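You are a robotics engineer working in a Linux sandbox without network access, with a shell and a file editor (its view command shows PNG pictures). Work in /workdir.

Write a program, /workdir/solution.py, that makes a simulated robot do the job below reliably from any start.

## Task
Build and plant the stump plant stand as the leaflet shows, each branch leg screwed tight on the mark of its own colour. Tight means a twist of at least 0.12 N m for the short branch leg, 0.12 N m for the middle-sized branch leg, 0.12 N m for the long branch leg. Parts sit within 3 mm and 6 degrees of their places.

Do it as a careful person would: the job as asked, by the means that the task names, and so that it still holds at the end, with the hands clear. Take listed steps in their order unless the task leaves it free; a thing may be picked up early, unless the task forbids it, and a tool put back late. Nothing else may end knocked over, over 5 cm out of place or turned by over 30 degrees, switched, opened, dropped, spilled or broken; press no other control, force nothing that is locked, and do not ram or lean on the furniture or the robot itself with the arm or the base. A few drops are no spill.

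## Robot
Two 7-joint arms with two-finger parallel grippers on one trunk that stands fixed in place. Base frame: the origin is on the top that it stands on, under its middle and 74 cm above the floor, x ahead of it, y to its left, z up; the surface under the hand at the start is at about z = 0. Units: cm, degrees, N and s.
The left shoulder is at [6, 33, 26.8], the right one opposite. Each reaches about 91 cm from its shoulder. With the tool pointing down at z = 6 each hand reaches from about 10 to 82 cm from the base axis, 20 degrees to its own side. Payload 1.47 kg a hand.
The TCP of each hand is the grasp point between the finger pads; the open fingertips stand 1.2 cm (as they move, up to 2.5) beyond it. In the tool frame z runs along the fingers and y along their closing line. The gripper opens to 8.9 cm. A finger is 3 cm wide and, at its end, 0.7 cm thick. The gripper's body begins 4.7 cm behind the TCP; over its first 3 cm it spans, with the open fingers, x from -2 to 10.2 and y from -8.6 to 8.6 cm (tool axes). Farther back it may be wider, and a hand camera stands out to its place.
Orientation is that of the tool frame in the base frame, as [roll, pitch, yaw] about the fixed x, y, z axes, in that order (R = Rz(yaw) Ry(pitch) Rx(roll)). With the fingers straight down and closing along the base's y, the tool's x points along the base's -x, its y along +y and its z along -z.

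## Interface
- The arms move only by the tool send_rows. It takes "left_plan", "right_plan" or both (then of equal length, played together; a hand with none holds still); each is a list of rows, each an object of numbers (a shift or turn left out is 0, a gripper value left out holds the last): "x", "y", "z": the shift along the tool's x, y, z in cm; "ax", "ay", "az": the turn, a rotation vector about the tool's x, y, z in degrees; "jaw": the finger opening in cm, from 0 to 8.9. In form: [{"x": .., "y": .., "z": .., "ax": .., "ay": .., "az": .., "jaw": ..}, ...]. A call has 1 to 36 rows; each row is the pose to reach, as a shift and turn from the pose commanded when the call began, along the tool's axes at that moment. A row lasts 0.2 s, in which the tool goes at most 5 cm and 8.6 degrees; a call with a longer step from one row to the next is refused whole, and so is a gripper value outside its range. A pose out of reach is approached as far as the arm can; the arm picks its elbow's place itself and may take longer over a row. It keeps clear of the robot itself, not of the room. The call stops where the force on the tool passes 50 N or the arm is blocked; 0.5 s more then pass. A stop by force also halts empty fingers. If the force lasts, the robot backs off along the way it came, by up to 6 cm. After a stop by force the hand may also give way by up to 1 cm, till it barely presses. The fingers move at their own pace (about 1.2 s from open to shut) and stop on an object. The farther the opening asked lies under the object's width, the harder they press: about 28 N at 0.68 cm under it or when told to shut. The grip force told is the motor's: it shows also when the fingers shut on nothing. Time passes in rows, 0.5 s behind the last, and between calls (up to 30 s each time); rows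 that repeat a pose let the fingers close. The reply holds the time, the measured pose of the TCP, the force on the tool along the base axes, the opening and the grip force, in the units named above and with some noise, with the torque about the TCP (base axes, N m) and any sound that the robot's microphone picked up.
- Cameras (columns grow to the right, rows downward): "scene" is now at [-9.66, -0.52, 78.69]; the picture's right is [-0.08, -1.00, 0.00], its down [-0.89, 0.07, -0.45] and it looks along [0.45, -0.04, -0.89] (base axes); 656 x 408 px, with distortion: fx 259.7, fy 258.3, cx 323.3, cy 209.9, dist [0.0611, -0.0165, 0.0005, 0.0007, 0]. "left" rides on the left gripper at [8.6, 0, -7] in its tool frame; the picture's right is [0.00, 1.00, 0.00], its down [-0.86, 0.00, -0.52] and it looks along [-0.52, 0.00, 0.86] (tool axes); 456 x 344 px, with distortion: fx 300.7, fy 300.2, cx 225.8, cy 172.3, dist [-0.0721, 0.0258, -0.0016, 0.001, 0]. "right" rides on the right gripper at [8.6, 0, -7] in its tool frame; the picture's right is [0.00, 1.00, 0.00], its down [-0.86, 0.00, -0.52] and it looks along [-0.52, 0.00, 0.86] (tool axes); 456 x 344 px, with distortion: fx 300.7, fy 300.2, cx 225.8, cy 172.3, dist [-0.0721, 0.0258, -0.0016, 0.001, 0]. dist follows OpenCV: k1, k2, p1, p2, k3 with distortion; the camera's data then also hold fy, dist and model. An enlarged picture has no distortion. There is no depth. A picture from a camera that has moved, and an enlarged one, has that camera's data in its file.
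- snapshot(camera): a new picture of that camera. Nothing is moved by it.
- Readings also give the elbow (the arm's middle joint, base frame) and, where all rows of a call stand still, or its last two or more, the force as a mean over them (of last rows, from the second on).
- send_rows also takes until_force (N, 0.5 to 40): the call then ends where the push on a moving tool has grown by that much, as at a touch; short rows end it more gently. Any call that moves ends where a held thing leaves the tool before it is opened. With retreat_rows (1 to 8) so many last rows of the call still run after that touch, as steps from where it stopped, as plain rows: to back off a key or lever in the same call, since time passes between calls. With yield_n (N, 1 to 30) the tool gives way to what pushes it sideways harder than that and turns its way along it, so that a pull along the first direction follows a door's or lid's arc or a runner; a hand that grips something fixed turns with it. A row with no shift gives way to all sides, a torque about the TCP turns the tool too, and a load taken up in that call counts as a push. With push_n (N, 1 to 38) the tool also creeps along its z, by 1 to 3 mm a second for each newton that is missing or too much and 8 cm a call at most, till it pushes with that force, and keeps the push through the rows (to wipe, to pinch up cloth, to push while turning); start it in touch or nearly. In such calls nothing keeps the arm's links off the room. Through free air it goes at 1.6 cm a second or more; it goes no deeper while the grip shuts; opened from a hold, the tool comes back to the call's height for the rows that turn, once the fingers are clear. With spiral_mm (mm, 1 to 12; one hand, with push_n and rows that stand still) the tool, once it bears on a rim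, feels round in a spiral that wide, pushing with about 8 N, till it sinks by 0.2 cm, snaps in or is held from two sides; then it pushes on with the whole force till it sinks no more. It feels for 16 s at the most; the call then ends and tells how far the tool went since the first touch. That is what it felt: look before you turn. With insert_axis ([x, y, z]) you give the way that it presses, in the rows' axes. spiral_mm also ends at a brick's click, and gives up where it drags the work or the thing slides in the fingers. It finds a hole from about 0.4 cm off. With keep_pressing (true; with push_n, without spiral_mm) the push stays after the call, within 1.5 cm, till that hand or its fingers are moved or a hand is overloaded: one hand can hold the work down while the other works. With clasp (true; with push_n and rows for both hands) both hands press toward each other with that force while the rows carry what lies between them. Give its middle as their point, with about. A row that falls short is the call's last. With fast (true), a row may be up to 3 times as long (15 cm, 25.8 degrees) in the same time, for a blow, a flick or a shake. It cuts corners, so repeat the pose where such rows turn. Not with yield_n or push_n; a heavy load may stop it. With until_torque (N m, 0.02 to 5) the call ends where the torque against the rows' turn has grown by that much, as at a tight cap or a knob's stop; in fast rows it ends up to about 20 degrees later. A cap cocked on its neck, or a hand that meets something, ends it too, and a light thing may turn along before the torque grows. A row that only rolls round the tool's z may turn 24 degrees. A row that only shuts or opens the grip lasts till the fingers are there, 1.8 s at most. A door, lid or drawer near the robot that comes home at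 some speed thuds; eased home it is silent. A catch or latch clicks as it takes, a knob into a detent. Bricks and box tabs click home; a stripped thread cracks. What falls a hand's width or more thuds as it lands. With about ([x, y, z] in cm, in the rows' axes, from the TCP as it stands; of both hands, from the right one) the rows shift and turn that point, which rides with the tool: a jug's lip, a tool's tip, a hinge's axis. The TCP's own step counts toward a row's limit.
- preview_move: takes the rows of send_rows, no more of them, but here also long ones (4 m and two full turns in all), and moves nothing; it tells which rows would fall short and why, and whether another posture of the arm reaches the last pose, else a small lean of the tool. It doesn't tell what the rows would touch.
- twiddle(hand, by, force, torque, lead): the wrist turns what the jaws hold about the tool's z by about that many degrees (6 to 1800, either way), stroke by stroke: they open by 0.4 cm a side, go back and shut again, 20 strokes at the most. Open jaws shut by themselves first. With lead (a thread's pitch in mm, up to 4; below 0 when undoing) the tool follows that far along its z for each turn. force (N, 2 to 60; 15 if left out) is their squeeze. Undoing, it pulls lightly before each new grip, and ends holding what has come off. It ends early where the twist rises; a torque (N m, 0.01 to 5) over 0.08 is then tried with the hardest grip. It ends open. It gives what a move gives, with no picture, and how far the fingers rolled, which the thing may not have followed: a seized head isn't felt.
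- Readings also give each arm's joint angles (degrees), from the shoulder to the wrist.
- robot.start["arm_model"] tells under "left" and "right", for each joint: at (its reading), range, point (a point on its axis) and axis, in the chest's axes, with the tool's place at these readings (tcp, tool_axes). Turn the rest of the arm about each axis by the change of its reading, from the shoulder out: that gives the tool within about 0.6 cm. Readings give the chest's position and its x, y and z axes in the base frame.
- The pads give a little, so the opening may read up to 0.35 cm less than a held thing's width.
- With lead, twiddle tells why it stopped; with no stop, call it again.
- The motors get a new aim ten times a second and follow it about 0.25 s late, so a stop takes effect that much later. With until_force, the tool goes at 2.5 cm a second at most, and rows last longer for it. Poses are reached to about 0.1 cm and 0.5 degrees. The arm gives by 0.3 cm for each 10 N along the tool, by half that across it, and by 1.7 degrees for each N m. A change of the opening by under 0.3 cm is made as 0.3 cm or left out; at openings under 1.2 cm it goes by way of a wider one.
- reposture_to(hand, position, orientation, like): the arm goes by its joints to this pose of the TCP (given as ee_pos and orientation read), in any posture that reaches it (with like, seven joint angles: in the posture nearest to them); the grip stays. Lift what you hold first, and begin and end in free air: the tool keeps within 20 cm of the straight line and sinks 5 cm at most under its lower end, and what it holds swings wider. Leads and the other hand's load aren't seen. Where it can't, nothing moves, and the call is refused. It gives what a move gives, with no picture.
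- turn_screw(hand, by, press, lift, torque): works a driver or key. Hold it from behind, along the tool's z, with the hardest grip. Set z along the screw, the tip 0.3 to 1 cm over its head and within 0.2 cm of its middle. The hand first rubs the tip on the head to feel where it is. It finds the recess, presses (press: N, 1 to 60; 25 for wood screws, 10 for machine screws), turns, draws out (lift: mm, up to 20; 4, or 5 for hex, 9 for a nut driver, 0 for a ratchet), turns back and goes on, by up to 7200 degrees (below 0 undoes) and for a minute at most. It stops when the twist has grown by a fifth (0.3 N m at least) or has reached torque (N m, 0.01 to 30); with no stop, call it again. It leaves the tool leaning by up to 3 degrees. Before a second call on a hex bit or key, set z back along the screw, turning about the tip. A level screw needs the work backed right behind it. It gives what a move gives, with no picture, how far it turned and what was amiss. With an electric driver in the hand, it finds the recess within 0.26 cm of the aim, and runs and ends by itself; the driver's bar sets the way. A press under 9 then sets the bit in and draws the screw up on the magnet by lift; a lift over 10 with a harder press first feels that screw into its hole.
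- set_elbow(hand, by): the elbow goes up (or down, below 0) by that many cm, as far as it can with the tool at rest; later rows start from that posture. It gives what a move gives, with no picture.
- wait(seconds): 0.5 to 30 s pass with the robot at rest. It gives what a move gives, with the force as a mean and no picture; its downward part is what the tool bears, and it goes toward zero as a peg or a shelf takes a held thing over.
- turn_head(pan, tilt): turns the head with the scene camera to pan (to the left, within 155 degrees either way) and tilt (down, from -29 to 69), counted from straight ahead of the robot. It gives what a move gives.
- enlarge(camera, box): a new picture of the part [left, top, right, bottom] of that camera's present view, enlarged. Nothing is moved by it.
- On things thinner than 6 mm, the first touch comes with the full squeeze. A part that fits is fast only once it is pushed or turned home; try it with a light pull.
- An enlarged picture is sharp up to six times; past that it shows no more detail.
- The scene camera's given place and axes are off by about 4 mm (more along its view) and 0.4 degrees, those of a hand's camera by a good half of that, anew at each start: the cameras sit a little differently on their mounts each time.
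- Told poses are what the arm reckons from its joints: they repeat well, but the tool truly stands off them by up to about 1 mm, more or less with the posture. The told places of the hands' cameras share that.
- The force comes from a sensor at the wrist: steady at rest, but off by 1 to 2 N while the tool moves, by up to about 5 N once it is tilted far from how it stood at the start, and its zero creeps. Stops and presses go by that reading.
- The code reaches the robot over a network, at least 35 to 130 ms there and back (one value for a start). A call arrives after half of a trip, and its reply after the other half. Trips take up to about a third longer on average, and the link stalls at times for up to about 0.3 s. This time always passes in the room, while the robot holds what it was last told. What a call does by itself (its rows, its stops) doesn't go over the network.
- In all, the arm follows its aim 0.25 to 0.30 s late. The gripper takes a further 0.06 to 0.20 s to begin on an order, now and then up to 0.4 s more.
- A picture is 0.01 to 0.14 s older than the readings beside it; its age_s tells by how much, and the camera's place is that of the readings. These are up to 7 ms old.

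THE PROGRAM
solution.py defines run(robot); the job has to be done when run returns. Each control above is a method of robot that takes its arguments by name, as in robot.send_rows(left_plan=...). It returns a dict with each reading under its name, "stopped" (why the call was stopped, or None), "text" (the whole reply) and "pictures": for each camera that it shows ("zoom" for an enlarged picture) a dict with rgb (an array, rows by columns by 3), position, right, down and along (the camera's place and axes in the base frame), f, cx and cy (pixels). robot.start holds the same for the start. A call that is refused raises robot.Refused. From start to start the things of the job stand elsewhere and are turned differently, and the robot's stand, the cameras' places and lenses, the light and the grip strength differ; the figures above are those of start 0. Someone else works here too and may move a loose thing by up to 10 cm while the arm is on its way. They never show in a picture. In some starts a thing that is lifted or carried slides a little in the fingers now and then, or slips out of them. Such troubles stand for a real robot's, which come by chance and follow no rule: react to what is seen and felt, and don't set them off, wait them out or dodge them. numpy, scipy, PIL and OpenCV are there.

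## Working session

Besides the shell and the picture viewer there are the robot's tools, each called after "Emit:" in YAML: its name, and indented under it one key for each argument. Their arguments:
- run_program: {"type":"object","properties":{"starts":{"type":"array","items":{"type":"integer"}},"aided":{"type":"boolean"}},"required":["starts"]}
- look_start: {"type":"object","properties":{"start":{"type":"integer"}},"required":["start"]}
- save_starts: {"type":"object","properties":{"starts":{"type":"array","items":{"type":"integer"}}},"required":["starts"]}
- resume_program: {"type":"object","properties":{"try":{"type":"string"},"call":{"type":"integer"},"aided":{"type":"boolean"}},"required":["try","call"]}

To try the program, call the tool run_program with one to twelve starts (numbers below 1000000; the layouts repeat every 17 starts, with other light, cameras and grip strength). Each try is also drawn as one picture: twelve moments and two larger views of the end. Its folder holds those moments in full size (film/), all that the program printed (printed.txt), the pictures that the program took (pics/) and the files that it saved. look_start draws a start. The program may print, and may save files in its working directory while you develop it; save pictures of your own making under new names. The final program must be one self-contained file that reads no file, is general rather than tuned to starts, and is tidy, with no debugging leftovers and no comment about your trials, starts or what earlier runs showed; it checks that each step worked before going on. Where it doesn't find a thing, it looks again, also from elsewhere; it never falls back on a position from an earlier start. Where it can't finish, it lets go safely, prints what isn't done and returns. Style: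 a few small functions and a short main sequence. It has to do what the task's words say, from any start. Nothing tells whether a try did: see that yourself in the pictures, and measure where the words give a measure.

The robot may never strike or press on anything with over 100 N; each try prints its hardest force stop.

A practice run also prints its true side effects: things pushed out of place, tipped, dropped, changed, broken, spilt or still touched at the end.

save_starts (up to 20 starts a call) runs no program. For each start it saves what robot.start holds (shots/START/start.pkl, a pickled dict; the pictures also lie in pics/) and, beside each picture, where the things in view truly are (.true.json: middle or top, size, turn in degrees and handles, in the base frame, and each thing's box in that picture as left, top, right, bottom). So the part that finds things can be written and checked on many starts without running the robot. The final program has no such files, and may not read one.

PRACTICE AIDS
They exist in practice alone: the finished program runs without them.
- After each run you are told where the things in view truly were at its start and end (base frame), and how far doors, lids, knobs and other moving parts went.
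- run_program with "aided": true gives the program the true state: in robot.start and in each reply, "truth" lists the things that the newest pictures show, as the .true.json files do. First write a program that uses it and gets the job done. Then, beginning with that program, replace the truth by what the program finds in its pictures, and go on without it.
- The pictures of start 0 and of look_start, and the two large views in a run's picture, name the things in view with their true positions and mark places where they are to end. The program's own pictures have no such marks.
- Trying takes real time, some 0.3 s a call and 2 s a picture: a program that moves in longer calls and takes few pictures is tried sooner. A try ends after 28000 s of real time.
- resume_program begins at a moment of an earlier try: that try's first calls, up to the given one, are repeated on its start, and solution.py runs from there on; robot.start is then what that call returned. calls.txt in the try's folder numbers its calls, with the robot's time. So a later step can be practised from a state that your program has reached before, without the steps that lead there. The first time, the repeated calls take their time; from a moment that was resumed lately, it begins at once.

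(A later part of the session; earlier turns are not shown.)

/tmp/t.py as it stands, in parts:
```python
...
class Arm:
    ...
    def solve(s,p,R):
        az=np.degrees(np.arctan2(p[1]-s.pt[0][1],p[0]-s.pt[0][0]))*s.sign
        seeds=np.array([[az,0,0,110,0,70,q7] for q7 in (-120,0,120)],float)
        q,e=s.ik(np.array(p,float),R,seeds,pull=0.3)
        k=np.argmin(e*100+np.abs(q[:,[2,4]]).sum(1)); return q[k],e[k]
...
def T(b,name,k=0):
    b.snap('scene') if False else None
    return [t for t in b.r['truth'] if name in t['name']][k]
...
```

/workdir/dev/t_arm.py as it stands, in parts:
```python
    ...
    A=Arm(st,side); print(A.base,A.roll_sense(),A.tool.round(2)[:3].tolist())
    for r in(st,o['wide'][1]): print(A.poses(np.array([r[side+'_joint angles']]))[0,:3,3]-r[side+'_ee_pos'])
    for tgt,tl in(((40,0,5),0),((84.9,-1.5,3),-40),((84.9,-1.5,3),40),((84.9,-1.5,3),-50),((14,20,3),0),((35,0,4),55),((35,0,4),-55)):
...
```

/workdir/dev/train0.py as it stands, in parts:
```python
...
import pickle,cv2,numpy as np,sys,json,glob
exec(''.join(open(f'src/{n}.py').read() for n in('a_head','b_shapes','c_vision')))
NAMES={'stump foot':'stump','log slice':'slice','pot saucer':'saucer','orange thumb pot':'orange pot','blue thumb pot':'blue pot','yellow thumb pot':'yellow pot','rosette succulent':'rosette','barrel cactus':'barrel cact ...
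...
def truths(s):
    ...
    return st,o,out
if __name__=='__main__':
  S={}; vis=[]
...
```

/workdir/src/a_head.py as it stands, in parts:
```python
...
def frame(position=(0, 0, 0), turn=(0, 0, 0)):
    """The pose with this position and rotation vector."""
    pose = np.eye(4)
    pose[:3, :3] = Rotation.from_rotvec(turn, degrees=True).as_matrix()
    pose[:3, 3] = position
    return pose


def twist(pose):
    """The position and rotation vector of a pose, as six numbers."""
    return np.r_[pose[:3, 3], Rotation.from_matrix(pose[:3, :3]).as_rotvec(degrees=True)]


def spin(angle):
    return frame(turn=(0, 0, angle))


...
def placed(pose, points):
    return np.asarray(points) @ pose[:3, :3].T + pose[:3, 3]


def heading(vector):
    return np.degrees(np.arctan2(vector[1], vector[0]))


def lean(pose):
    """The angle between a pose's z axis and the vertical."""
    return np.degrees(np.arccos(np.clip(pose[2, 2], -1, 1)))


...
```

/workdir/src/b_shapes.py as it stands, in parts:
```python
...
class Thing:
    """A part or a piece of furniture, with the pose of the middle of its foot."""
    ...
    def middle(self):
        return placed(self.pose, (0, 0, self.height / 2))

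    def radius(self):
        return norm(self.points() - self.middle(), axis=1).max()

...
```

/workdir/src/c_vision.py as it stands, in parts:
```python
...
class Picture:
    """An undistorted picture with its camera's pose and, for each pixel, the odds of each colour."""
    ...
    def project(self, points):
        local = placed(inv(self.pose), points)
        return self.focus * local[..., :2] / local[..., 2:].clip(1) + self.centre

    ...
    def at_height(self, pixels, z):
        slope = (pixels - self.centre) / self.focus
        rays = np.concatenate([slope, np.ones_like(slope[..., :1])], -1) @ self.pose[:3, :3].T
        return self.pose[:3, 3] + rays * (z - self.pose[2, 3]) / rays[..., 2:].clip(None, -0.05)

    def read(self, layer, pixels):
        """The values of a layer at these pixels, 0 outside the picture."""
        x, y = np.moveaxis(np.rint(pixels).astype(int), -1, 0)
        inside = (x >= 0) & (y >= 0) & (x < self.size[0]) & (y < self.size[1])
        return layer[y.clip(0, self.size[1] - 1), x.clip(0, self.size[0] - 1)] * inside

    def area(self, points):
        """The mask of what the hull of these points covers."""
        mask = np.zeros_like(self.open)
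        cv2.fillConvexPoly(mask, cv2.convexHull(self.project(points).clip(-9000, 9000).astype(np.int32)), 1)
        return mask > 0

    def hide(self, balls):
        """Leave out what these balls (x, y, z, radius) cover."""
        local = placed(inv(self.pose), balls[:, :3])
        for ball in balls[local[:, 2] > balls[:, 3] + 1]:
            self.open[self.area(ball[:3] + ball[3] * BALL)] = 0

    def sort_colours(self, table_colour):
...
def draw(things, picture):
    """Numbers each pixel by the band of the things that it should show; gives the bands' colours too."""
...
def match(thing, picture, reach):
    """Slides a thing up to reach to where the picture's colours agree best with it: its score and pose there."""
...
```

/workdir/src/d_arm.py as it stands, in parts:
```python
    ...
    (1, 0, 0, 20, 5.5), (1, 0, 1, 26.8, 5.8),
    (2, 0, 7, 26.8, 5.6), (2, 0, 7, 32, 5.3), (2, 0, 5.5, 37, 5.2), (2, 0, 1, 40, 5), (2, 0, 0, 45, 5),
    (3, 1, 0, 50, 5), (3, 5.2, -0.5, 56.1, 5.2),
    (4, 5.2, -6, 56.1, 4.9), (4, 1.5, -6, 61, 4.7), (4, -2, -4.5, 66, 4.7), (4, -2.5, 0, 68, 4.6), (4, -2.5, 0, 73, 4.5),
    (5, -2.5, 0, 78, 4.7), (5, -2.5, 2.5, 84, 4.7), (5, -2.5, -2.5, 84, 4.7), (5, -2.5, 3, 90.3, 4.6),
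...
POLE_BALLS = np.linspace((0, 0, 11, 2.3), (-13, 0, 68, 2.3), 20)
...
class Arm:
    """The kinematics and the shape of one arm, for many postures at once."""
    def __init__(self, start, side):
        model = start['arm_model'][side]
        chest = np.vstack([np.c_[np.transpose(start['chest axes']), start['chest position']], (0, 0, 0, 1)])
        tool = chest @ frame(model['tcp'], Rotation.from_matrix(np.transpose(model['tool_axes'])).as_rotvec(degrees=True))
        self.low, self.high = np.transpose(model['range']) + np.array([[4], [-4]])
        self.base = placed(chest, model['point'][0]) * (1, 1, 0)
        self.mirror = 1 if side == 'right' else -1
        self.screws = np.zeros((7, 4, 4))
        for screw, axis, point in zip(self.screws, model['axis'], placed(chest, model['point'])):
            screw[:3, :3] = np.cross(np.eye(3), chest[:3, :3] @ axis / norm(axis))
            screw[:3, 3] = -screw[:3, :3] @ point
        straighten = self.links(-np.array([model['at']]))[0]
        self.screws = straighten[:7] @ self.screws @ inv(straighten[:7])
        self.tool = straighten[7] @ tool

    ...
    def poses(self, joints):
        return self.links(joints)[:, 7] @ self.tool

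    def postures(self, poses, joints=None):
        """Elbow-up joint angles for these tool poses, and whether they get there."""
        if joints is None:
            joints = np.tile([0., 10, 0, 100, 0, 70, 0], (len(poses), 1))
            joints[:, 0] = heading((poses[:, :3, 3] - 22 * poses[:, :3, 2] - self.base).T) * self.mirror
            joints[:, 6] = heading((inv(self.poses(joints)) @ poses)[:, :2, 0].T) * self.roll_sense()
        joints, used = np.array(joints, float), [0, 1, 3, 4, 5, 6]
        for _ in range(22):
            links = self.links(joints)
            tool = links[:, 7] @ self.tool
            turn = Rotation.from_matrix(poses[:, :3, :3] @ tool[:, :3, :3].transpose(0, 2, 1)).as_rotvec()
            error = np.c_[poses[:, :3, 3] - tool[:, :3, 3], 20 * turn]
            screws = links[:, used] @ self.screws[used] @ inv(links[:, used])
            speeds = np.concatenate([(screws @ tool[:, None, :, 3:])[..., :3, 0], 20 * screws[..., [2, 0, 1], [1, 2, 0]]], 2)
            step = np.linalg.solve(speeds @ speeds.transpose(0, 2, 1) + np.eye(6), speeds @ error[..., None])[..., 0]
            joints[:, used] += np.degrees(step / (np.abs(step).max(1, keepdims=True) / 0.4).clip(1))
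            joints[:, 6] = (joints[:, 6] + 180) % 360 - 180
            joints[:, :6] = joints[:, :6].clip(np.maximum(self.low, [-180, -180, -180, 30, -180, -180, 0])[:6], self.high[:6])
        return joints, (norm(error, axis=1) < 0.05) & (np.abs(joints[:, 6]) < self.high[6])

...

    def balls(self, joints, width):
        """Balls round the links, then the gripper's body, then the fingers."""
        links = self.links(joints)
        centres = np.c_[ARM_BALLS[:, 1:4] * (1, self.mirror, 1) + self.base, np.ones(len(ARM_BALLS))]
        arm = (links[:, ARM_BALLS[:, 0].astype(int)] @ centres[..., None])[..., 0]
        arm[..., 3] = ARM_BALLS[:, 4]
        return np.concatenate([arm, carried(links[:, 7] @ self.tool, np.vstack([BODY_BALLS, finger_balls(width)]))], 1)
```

View /tmp/m.png

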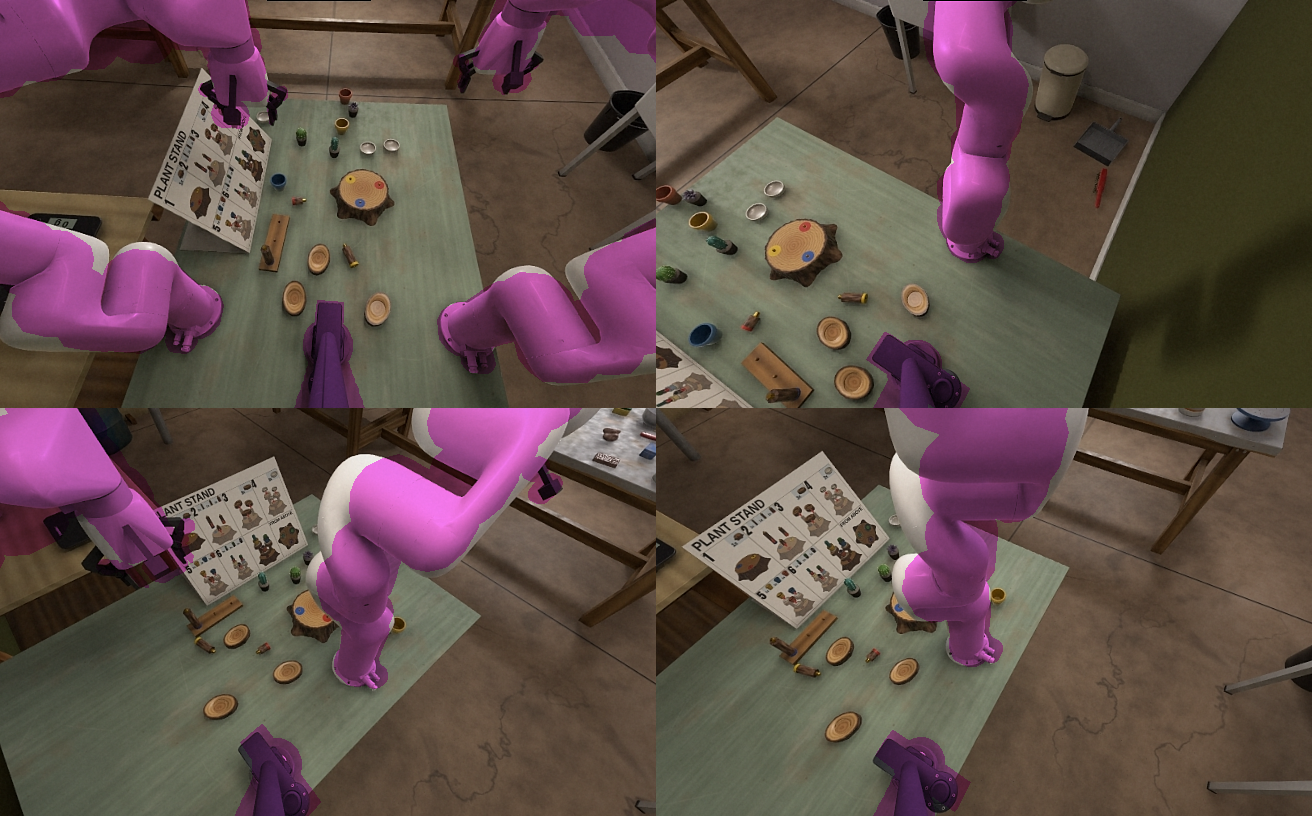

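```bash
cd /workdir && python3 - <<'E'
s=open('src/d_arm.py').read()
s=s.replace("""    (2, 0, 7, 26.8, 5.6), (2, 0, 7, 32, 5.3), (2, 0, 5.5, 37, 5.2), (2, 0, 1, 40, 5), (2, 0, 0, 45, 5),
    (3, 1, 0, 50, 5), (3, 5.2, -0.5, 56.1, 5.2),
""","""    (2, 0, 8, 26.8, 5.6), (2, 0, 8, 32, 5.4), (2, 0, 6.5, 37, 5.3), (2, 0, 1, 40, 5), (2, 0, 0, 45, 5),
    (3, 1, 1, 50, 5.2), (3, 5.2, -0.5, 56.1, 5.2), (3, 5.2, 4, 55.5, 5),
""")
a=s.index('    def postures'); b=s.index('    def balls')
s=s[:a]+'''    def guesses(self, poses, wrist):
        """Elbow-up joint angles near these tool poses, with the forearm rolled by wrist."""
        joints = np.tile([0., 10, 0, 130, wrist, 40 * np.cos(np.radians(wrist)), 0], (len(poses), 1))
        joints[:, 0] = heading((poses[:, :3, 3] - 22 * poses[:, :3, 2] - self.base).T) * self.mirror
        joints[:, 6] = heading((inv(self.poses(joints)) @ poses)[:, :2, 0].T) * self.mirror
        return joints

    def postures(self, poses, joints):
        """The joint angles for these tool poses that lie nearest to the given ones, and whether they get there."""
        joints = np.array(joints, float)
        for _ in range(25):
            links = self.links(joints)
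            tool = links[:, 7] @ self.tool
            turn = Rotation.from_matrix(poses[:, :3, :3] @ tool[:, :3, :3].transpose(0, 2, 1)).as_rotvec()
            error = np.c_[poses[:, :3, 3] - tool[:, :3, 3], 20 * turn]
            screws = links[:, :7] @ self.screws @ inv(links[:, :7])
            speeds = np.dstack([(screws @ tool[:, None, :, 3:])[..., :3, 0], 20 * screws[..., [2, 0, 1], [1, 2, 0]]])
            step = np.linalg.solve(speeds @ speeds.transpose(0, 2, 1) + np.diag([1, 1, 25, 1, 2, 1, 1]),
                                   speeds @ error[..., None])[..., 0]
            joints += np.degrees(step / (np.abs(step).max(1, keepdims=True) / 0.4).clip(1))
            joints[:, :6] = joints[:, :6].clip(self.low[:6], self.high[:6])
            joints[:, 6] = (joints[:, 6] + 180) % 360 - 180
        return joints, (norm(error, axis=1) < 0.05) & (np.abs(joints[:, 6]) < self.high[6])

'''+s[b:]
s=s.replace("""        self.base = placed""","""        self.low[3] = 31
        self.base = placed""")
open('src/d_arm.py','w').write(s)
E
cat > src/e_cell.py <<'E'

# ---------------------------------------------------------------- what is where

# How each kind is spotted: its telling colour, the size of that patch, the leans it may rest at, and its yaws.
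Look = namedtuple('Look', 'colour patch leans yaws')
ROUND, TWOFOLD, ANY = [0], range(0, 180, 15), range(0, 360, 15)
LOOKS = {
    'leaflet': Look('white', 5, [0], TWOFOLD),
    'stump': Look('wood', 3.5, [0], ANY),
    'strip': Look('plank', 2, [0], TWOFOLD),
    'orange pot': Look('orange', 1, [0, 180, 76], ROUND),
    'blue pot': Look('navy', 1, [0, 180, 76], ROUND),
    'yellow pot': Look('yellow', 1, [0, 180, 76], ROUND),
    'rosette': Look('purple', 0.7, [0, 85], ROUND),
    'barrel cactus': Look('green', 0.7, [0, 85], ROUND),
    'column cactus': Look('teal', 0.7, [0, 80, 99], ROUND),
    'saucer': Look('white', 1.2, [0, 180], ROUND),
    'slice': Look('wood', 1.5, [0], TWOFOLD),
    'long leg': Look('blue', 0.15, [0, 90], ROUND),
    'middle leg': Look('yellow', 0.15, [0, 90], ROUND),
    'short leg': Look('red', 0.15, [0, 90], ROUND),
}
STOCK = {kind: 3 if kind in ('slice', 'saucer') else 1 for kind in LOOKS if kind != 'leaflet'}
LIKELY, CERTAIN = 0.33, 0.55


def lying(thing):
    return 45 < lean(thing.pose) < 135


def resting(thing, spot, leaning, yaw):
    """The thing on the table with its middle over a spot."""
    thing = thing.at(spin(yaw) @ frame(turn=(0, leaning, 0)))
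    return thing.at(frame((*(spot - thing.middle())[:2], -thing.points()[:, 2].min())) @ thing.pose)


def turned(thing, angle):
    return thing.at(frame(thing.middle()) @ spin(angle) @ frame(-thing.middle()) @ thing.pose)


def track(thing, picture, reach):
    """The best match near a thing's pose, a little turned if its yaw shows."""
    score, pose = match(thing, picture, reach)
    thing, angles = thing.at(pose), (-7, 0, 7) if lying(thing) or LOOKS[thing.kind].yaws != ROUND else (0,)
    return max((match(turned(thing, angle), picture, 0.6) for angle in angles), key=lambda found: found[0])


def recognise(model, picture, pixel):
    """The score and pose of the resting thing that best explains a patch of its colour."""
    look, best = LOOKS[model.kind], (0, None)
    spot, reach = picture.at_height(pixel, min(model.height / 2, 13)), model.radius()
    for leaning in look.leans:
        trials = [resting(model, spot, leaning, yaw) for yaw in (ANY if leaning % 180 else look.yaws)]
        _, pose = max((match(trial, picture, reach * (1.4 if look.patch < 0.5 else 0.6)) for trial in trials),
                      key=lambda found: found[0])
        score, pose = track(model.at(pose), picture, 1 + reach / 10)
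        if score > best[0] + 0.05:
            best = score, pose
        if best[0] > CERTAIN:
            break
    return best


def discover(model, picture, region):
    """Yields the things of a model's kind that show within a region of the picture."""
    look = LOOKS[model.kind]
    scale = picture.scale(picture.at_height(picture.size / 2, 0))
    heat = cv2.GaussianBlur(picture.odds[look.colour] * picture.open * region, (0, 0), look.patch * scale)
    for _ in range(5):
        _, peak, _, pixel = cv2.minMaxLoc(heat)
        if peak < 0.25:
            return
        score, pose = recognise(model, picture, np.array(pixel))
        cv2.circle(heat, pixel, int((2 * look.patch + 1) * scale), 0, -1)
        if score > LIKELY:
            found = model.at(pose)
            heat[picture.area(found.points())] = 0
            yield score, found


def table_outline(pictures):
    """The pose of the table top's middle and its half sizes."""
    points = []
    for picture in pictures:
        green = cv2.blur(picture.odds['table'] * picture.open, (5, 5)) > 0.5
        _, labels, stats, _ = cv2.connectedComponentsWithStats(cv2.morphologyEx(
            green.astype(np.uint8), cv2.MORPH_OPEN, np.ones((7, 7))))
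        points.append(picture.at_height(np.argwhere(labels == 1 + stats[1:, 4].argmax())[:, ::-1], 0))
    centre, size, yaw = cv2.minAreaRect(np.vstack(points)[:, :2].astype(np.float32))
    return frame((*centre, 0), (0, 0, yaw)), np.array(size) / 2

E
cat > dev/t_det.py <<'E'
import pickle,time,sys
src=open('dev/train0.py').read(); exec(src[:src.index("if __name__")].replace("'c_vision')","'c_colours','c_vision','d_arm','e_cell')"))
def prep(st,p,r,ref=None):
    P=Picture(p)
    for side in('left','right'): P.hide(Arm(st,side).balls(np.array([r[side+'_joint angles']]),8.9)[0]+(0,0,0,1))
    P.hide(POLE_BALLS)
    for so in SHAPES['post']: P.open[P.area(Thing('post',np.eye(4),[so]).points())]=0
    if ref is None:
        g=np.mgrid[10:46:1,-25:26:1].reshape(2,-1).T; px=P.project(np.c_[g,0*g[:,0]]); ok=P.read(P.open,px)>0; px=px[ok].astype(int); ref=np.median(P.rgb[px[:,1],px[:,0]],0)
    P.sort_colours(ref); return P,ref
def cover(P,t):
    b,_=draw([t],P); k=int(.3*P.scale(t.middle()))*2+1; P.open[cv2.dilate(b,np.ones((k,k)))>0]=0
vis=[]
for s in map(int,sys.argv[1:]):
    t0=time.time(); st,o,things=truths(s)
    W,ref=prep(st,*o['wide']); T,half=table_outline([prep(st,*o[k],ref)[0] for k in('pan45','pan-60')])
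    corners=placed(T,[(x*half[0],y*half[1],z) for x in(-1,1) for y in(-1,1) for z in(0,6)])
    sc,leaf=next(discover(Thing('leaflet',np.eye(4)),W,W.area(corners)),(0,None))
    pose,share,_=fit(leaf,[],W,(2,2,0,0,0,5),reach=2.5); leaf.pose=pose
    tl=[t for t in things if t.kind=='leaflet']
    line=f"{s} table {half.round()} {heading(T[:,0]):.0f} leaf {sc:.2f} {share:.2f} {twist(pose)[[0,1,5]].round(1)} {twist(tl[0].pose)[[0,1,5]].round(1) if tl else ''} in table {twist(inv(T)@pose)[[0,1,5]].round()}"
    found=[]; log=[]; im=o['wide'][0]['rgb'].copy()
    for k in ['wide']+[k for k in o if 'tile' in k]:
        P,_=prep(st,*o[k],ref); P.open[cv2.dilate(P.area(leaf.points()).astype(np.uint8),np.ones((5,5)))>0]=0
        for t in found: cover(P,t)
        for kind in (['stump'] if k=='wide' else STOCK):
            for sc,t in discover(Thing(kind,np.eye(4)),P,P.area(corners)):
                found.append(t); cover(P,t); t.sc=sc
    for t in found:
        c=[x for x in things if x.kind==t.kind and norm(x.middle()[:2]-t.middle()[:2])<2.5]
        if not c: log.append(f'FALSE {t.kind} {t.sc:.2f} {t.middle().round()}')
        elif abs(lean(c[0].pose)-lean(t.pose))>20 or t.sc<.45: log.append(f'{t.kind} {t.sc:.2f} lean {lean(t.pose):.0f}/{lean(c[0].pose):.0f}')
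        if c: things.remove(c[0])
    print(line,f'{time.time()-t0:.0f}s\n   ',log,'missed',[t.kind for t in things if t.kind!='leaflet'])
    b,c=draw(found+[leaf],W); e=cv2.morphologyEx((b>0).astype(np.uint8),cv2.MORPH_GRADIENT,np.ones((2,2)))>0; im[e]=(255,0,255)
    cv2.polylines(im,[W.project(corners[[0,2,6,4]]).astype(np.int32)],True,(255,255,0)); vis.append(im)
while len(vis)%2: vis.append(vis[0]*0)
cv2.imwrite('/tmp/m.png',np.vstack([np.hstack(vis[i:i+2]) for i in range(0,min(4,len(vis)),2)])[...,::-1])
E
python3 dev/t_det.py 0 1 8 10
```

```text
0 table [42. 62.] 45 leaf 0.57 0.58 [ 61.5   6.1 152.3] [ 52.5   6.3 -43. ] in table [ 35. -22. 107.] 8s
    ['FALSE saucer 0.70 [40. 17.  1.]', 'FALSE saucer 0.71 [36. 15.  1.]', 'FALSE saucer 0.72 [53. 26.  1.]', 'FALSE saucer 0.63 [32. 12.  1.]', 'FALSE saucer 0.62 [43. 21.  1.]', 'FALSE column cactus 0.78 [ 53. -47.   2.]', 'FALSE saucer 0.64 [ 70. -12.   1.]', 'FALSE saucer 0.55 [ 61. -13.   1.]', 'FALSE saucer 0.48 [ 54. -60.   1.]', 'FALSE saucer 0.44 [ 57. -56.   1.]', 'column cactus 0.37 lean 0/0', 'FALSE saucer 0.69 [56. -8.  1.]', 'FALSE saucer 0.74 [47.  1.  1.]', 'FALSE saucer 0.54 [59. -5.  1.]', 'FALSE saucer 0.35 [ 62. -56.   1.]', 'FALSE saucer 0.35 [ 65. -51.   1.]', 'FALSE saucer 0.37 [ 53. -65.   1.]', 'FALSE saucer 0.34 [ 49. -58.   1.]'] missed ['yellow pot', 'long leg', 'rosette']
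1 table [42. 62.] 46 leaf 0.54 0.41 [67.9 13.7 -1.4]  in table [ 38. -18. -48.] 8s
    ['FALSE saucer 0.58 [62. 27.  1.]', 'FALSE saucer 0.68 [67. 28.  1.]', 'FALSE long leg 0.51 [60. 32.  5.]', 'FALSE short leg 0.40 [90.  3.  1.]', 'FALSE strip 0.66 [40.  6.  1.]', 'strip 0.44 lean 0/0', 'FALSE saucer 0.67 [45. 15.  1.]', 'FALSE saucer 0.42 [45. 12.  1.]', 'FALSE saucer 0.35 [59. 23.  1.]', 'FALSE long leg 0.64 [57. 29.  1.]', 'FALSE middle leg 0.52 [33. 16.  3.]', 'middle leg 0.48 lean 0/90', 'FALSE strip 0.39 [15. 10.  1.]', 'FALSE saucer 0.62 [73. -4.  1.]', 'FALSE saucer 0.67 [77. -3.  1.]', 'FALSE saucer 0.66 [84. -1.  1.]', 'FALSE saucer 0.81 [74.  1.  1.]', 'FALSE saucer 0.78 [57.  2.  1.]', 'FALSE short leg 0.33 [62. -4.  2.]', 'FALSE saucer 0.83 [67. -6.  1.]', 'FALSE saucer 0.58 [ 33. -35.   1.]', 'FALSE saucer 0.63 [ 35. -39.   1.]', 'FALSE saucer 0.56 [ 30. -41.   1.]', 'FALSE saucer 0.79 [63.  2.  1.]', 'FALSE saucer 0.40 [ 61. -59.   1.]', 'FALSE saucer 0.44 [ 63. -55.   1.]', 'FALSE saucer 0.44 [ 45. -61.   1.]', 'FALSE saucer 0.36 [ 58. -61.   1.]', 'FALSE saucer 0.37 [ 47. -57.   1.]', 'FALSE saucer 0.50 [ 27. -47.   1.]', 'FALSE saucer 0.46 [ 43. -55.   1.]', 'FALSE saucer 0.48 [ 28. -51.   1.]', 'FALSE saucer 0.45 [ 25. -39.   1.]'] missed ['saucer', 'saucer', 'slice', 'saucer', 'yellow pot', 'short leg', 'long leg']
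8 table [44. 64.] 89 leaf 0.45 0.73 [ 34.9 -41.   35.8]  in table [-39.  23. -53.] 5s
    ['FALSE saucer 0.80 [60. 41.  1.]', 'FALSE saucer 0.46 [22. 17.  1.]', 'FALSE saucer 0.47 [26. 17.  1.]', 'FALSE saucer 0.81 [59. 46.  1.]', 'FALSE strip 0.34 [ 70. -21.   1.]', 'FALSE strip 0.41 [ 96. -47.   1.]', 'FALSE saucer 0.71 [ 81. -47.   1.]', 'FALSE saucer 0.64 [ 61. -27.   1.]', 'FALSE saucer 0.68 [ 66. -31.   1.]', 'FALSE saucer 0.69 [ 83. -51.   1.]', 'FALSE saucer 0.57 [ 88. -53.   1.]', 'FALSE saucer 0.68 [ 25. -34.   1.]', 'FALSE saucer 0.60 [ 20. -29.   1.]', 'FALSE saucer 0.61 [ 31. -26.   1.]', 'FALSE saucer 0.65 [ 21. -26.   1.]', 'FALSE saucer 0.44 [ 27. -25.   1.]', 'FALSE middle leg 0.40 [ 25. -27.   3.]', 'FALSE middle leg 0.45 [ 59. -14.   1.]'] missed ['slice', 'yellow pot', 'short leg', 'long leg']
10 table [38. 63.] 88 leaf 0.53 0.60 [55.3 38.8 14.7]  in table [ 43. -26. -73.] 5s
    ['orange pot 0.58 lean 76/0', 'FALSE saucer 0.71 [72. 30.  1.]', 'FALSE strip 0.37 [56. 10.  1.]', 'FALSE saucer 0.65 [33. 32.  1.]', 'FALSE saucer 0.68 [31. 28.  1.]', 'FALSE saucer 0.61 [60. 26.  1.]', 'FALSE saucer 0.59 [29. 25.  1.]', 'FALSE saucer 0.64 [49. 26.  1.]', 'FALSE saucer 0.45 [ 55. -17.   1.]', 'FALSE saucer 0.74 [43. 26.  1.]', 'FALSE saucer 0.66 [34. 26.  1.]', 'FALSE saucer 0.62 [55. 25.  1.]', 'FALSE saucer 0.80 [65. 26.  1.]', 'FALSE middle leg 0.43 [26. 19.  1.]', 'FALSE middle leg 0.59 [16.  2.  1.]'] missed ['slice', 'yellow pot', 'middle leg', 'long leg']
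```

View /tmp/m.png

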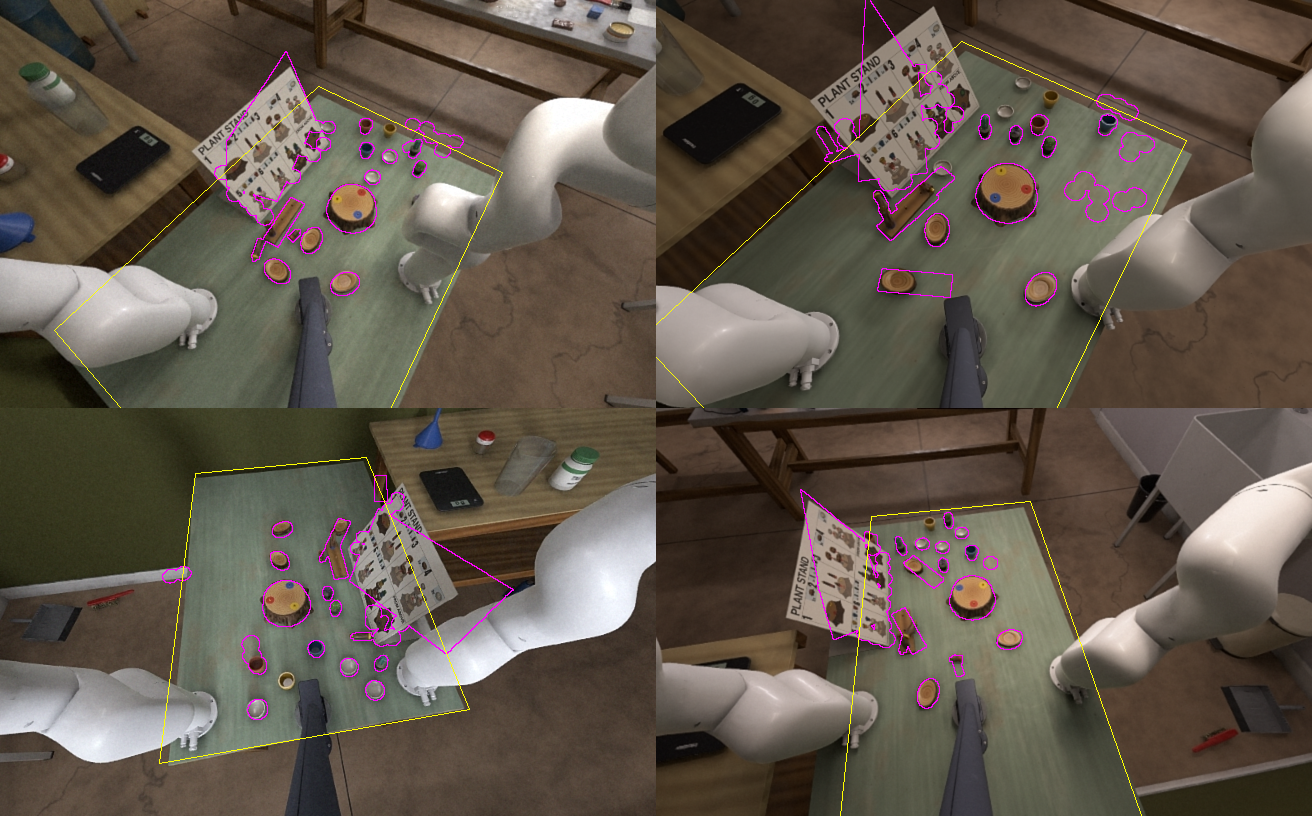

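```bash
cd /workdir && ls -la . src dev data | head -120 && wc -l src/*
```

```text
.:
total 48
drwxr-xr-x  9 agent agent 4096 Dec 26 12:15 .
drwxr-xr-x 22 root  root  4096 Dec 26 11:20 ..
drwxr-xr-x  2 agent agent 4096 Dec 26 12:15 data
drwxr-xr-x  2 agent agent 4096 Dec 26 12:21 dev
drwxr-xr-x  2 agent agent 4096 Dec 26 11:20 pics
drwxr-xr-x 36 agent agent 4096 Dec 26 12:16 runs
drwxr-xr-x 19 agent agent 4096 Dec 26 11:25 shots
-rw-r--r--  1 agent agent 6836 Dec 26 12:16 solution.py
drwxr-xr-x  2 agent agent 4096 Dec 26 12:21 src
drwxr-xr-x  3 agent agent 4096 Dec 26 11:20 start0

data:
total 191668
drwxr-xr-x 2 agent agent     4096 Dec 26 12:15 .
drwxr-xr-x 9 agent agent     4096 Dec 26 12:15 ..
-rw-r--r-- 1 agent agent 11494992 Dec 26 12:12 survey0.pkl
-rw-r--r-- 1 agent agent 11494932 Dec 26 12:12 survey1.pkl
-rw-r--r-- 1 agent agent 11495316 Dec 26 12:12 survey10.pkl
-rw-r--r-- 1 agent agent 11490257 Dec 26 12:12 survey11.pkl
-rw-r--r-- 1 agent agent 11495164 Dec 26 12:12 survey12.pkl
-rw-r--r-- 1 agent agent 11494926 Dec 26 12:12 survey13.pkl
-rw-r--r-- 1 agent agent 11495169 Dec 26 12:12 survey14.pkl
-rw-r--r-- 1 agent agent 11495235 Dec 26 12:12 survey15.pkl
-rw-r--r-- 1 agent agent 11494913 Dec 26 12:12 survey16.pkl
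-rw-r--r-- 1 agent agent 11493578 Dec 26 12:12 survey2.pkl
-rw-r--r-- 1 agent agent 11495138 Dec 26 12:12 survey3.pkl
-rw-r--r-- 1 agent agent 11494792 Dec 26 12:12 survey4.pkl
-rw-r--r-- 1 agent agent 11493481 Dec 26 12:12 survey5.pkl
-rw-r--r-- 1 agent agent 11495161 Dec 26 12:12 survey6.pkl
-rw-r--r-- 1 agent agent 11495199 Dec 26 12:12 survey7.pkl
-rw-r--r-- 1 agent agent 11495262 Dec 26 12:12 survey8.pkl
-rw-r--r-- 1 agent agent 11495222 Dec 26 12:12 survey9.pkl
-rw-r--r-- 1 agent agent   805861 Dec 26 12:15 tones0.pkl

dev:
total 6112
drwxr-xr-x 2 agent agent    4096 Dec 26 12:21 .
drwxr-xr-x 9 agent agent    4096 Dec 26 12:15 ..
-rw-r--r-- 1 agent agent    2934 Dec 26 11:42 base0.py
-rw-r--r-- 1 agent agent     110 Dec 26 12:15 boot.py
-rw-r--r-- 1 agent agent     733 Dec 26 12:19 colfit.py
-rw-r--r-- 1 agent agent 6219489 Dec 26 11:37 geo5.pkl
-rw-r--r-- 1 agent agent    3418 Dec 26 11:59 kin0.py
-rw-r--r-- 1 agent agent    1199 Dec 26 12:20 t_arm.py
-rw-r--r-- 1 agent agent    2755 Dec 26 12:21 t_det.py
-rw-r--r-- 1 agent agent    3739 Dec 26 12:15 train0.py

src:
total 52
drwxr-xr-x 2 agent agent  4096 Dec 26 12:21 .
drwxr-xr-x 9 agent agent  4096 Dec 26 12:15 ..
-rw-r--r-- 1 agent agent  1713 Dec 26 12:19 a_head.py
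-rw-r--r-- 1 agent agent  6240 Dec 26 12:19 b_shapes.py
-rw-r--r-- 1 agent agent  1239 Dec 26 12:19 c_colours.py
-rw-r--r-- 1 agent agent 11097 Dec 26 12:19 c_vision.py
-rw-r--r-- 1 agent agent  6043 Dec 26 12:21 d_arm.py
-rw-r--r-- 1 agent agent  4113 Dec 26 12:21 e_cell.py
   66 src/a_head.py
  124 src/b_shapes.py
   20 src/c_colours.py
  208 src/c_vision.py
  108 src/d_arm.py
   91 src/e_cell.py
  617 total
```

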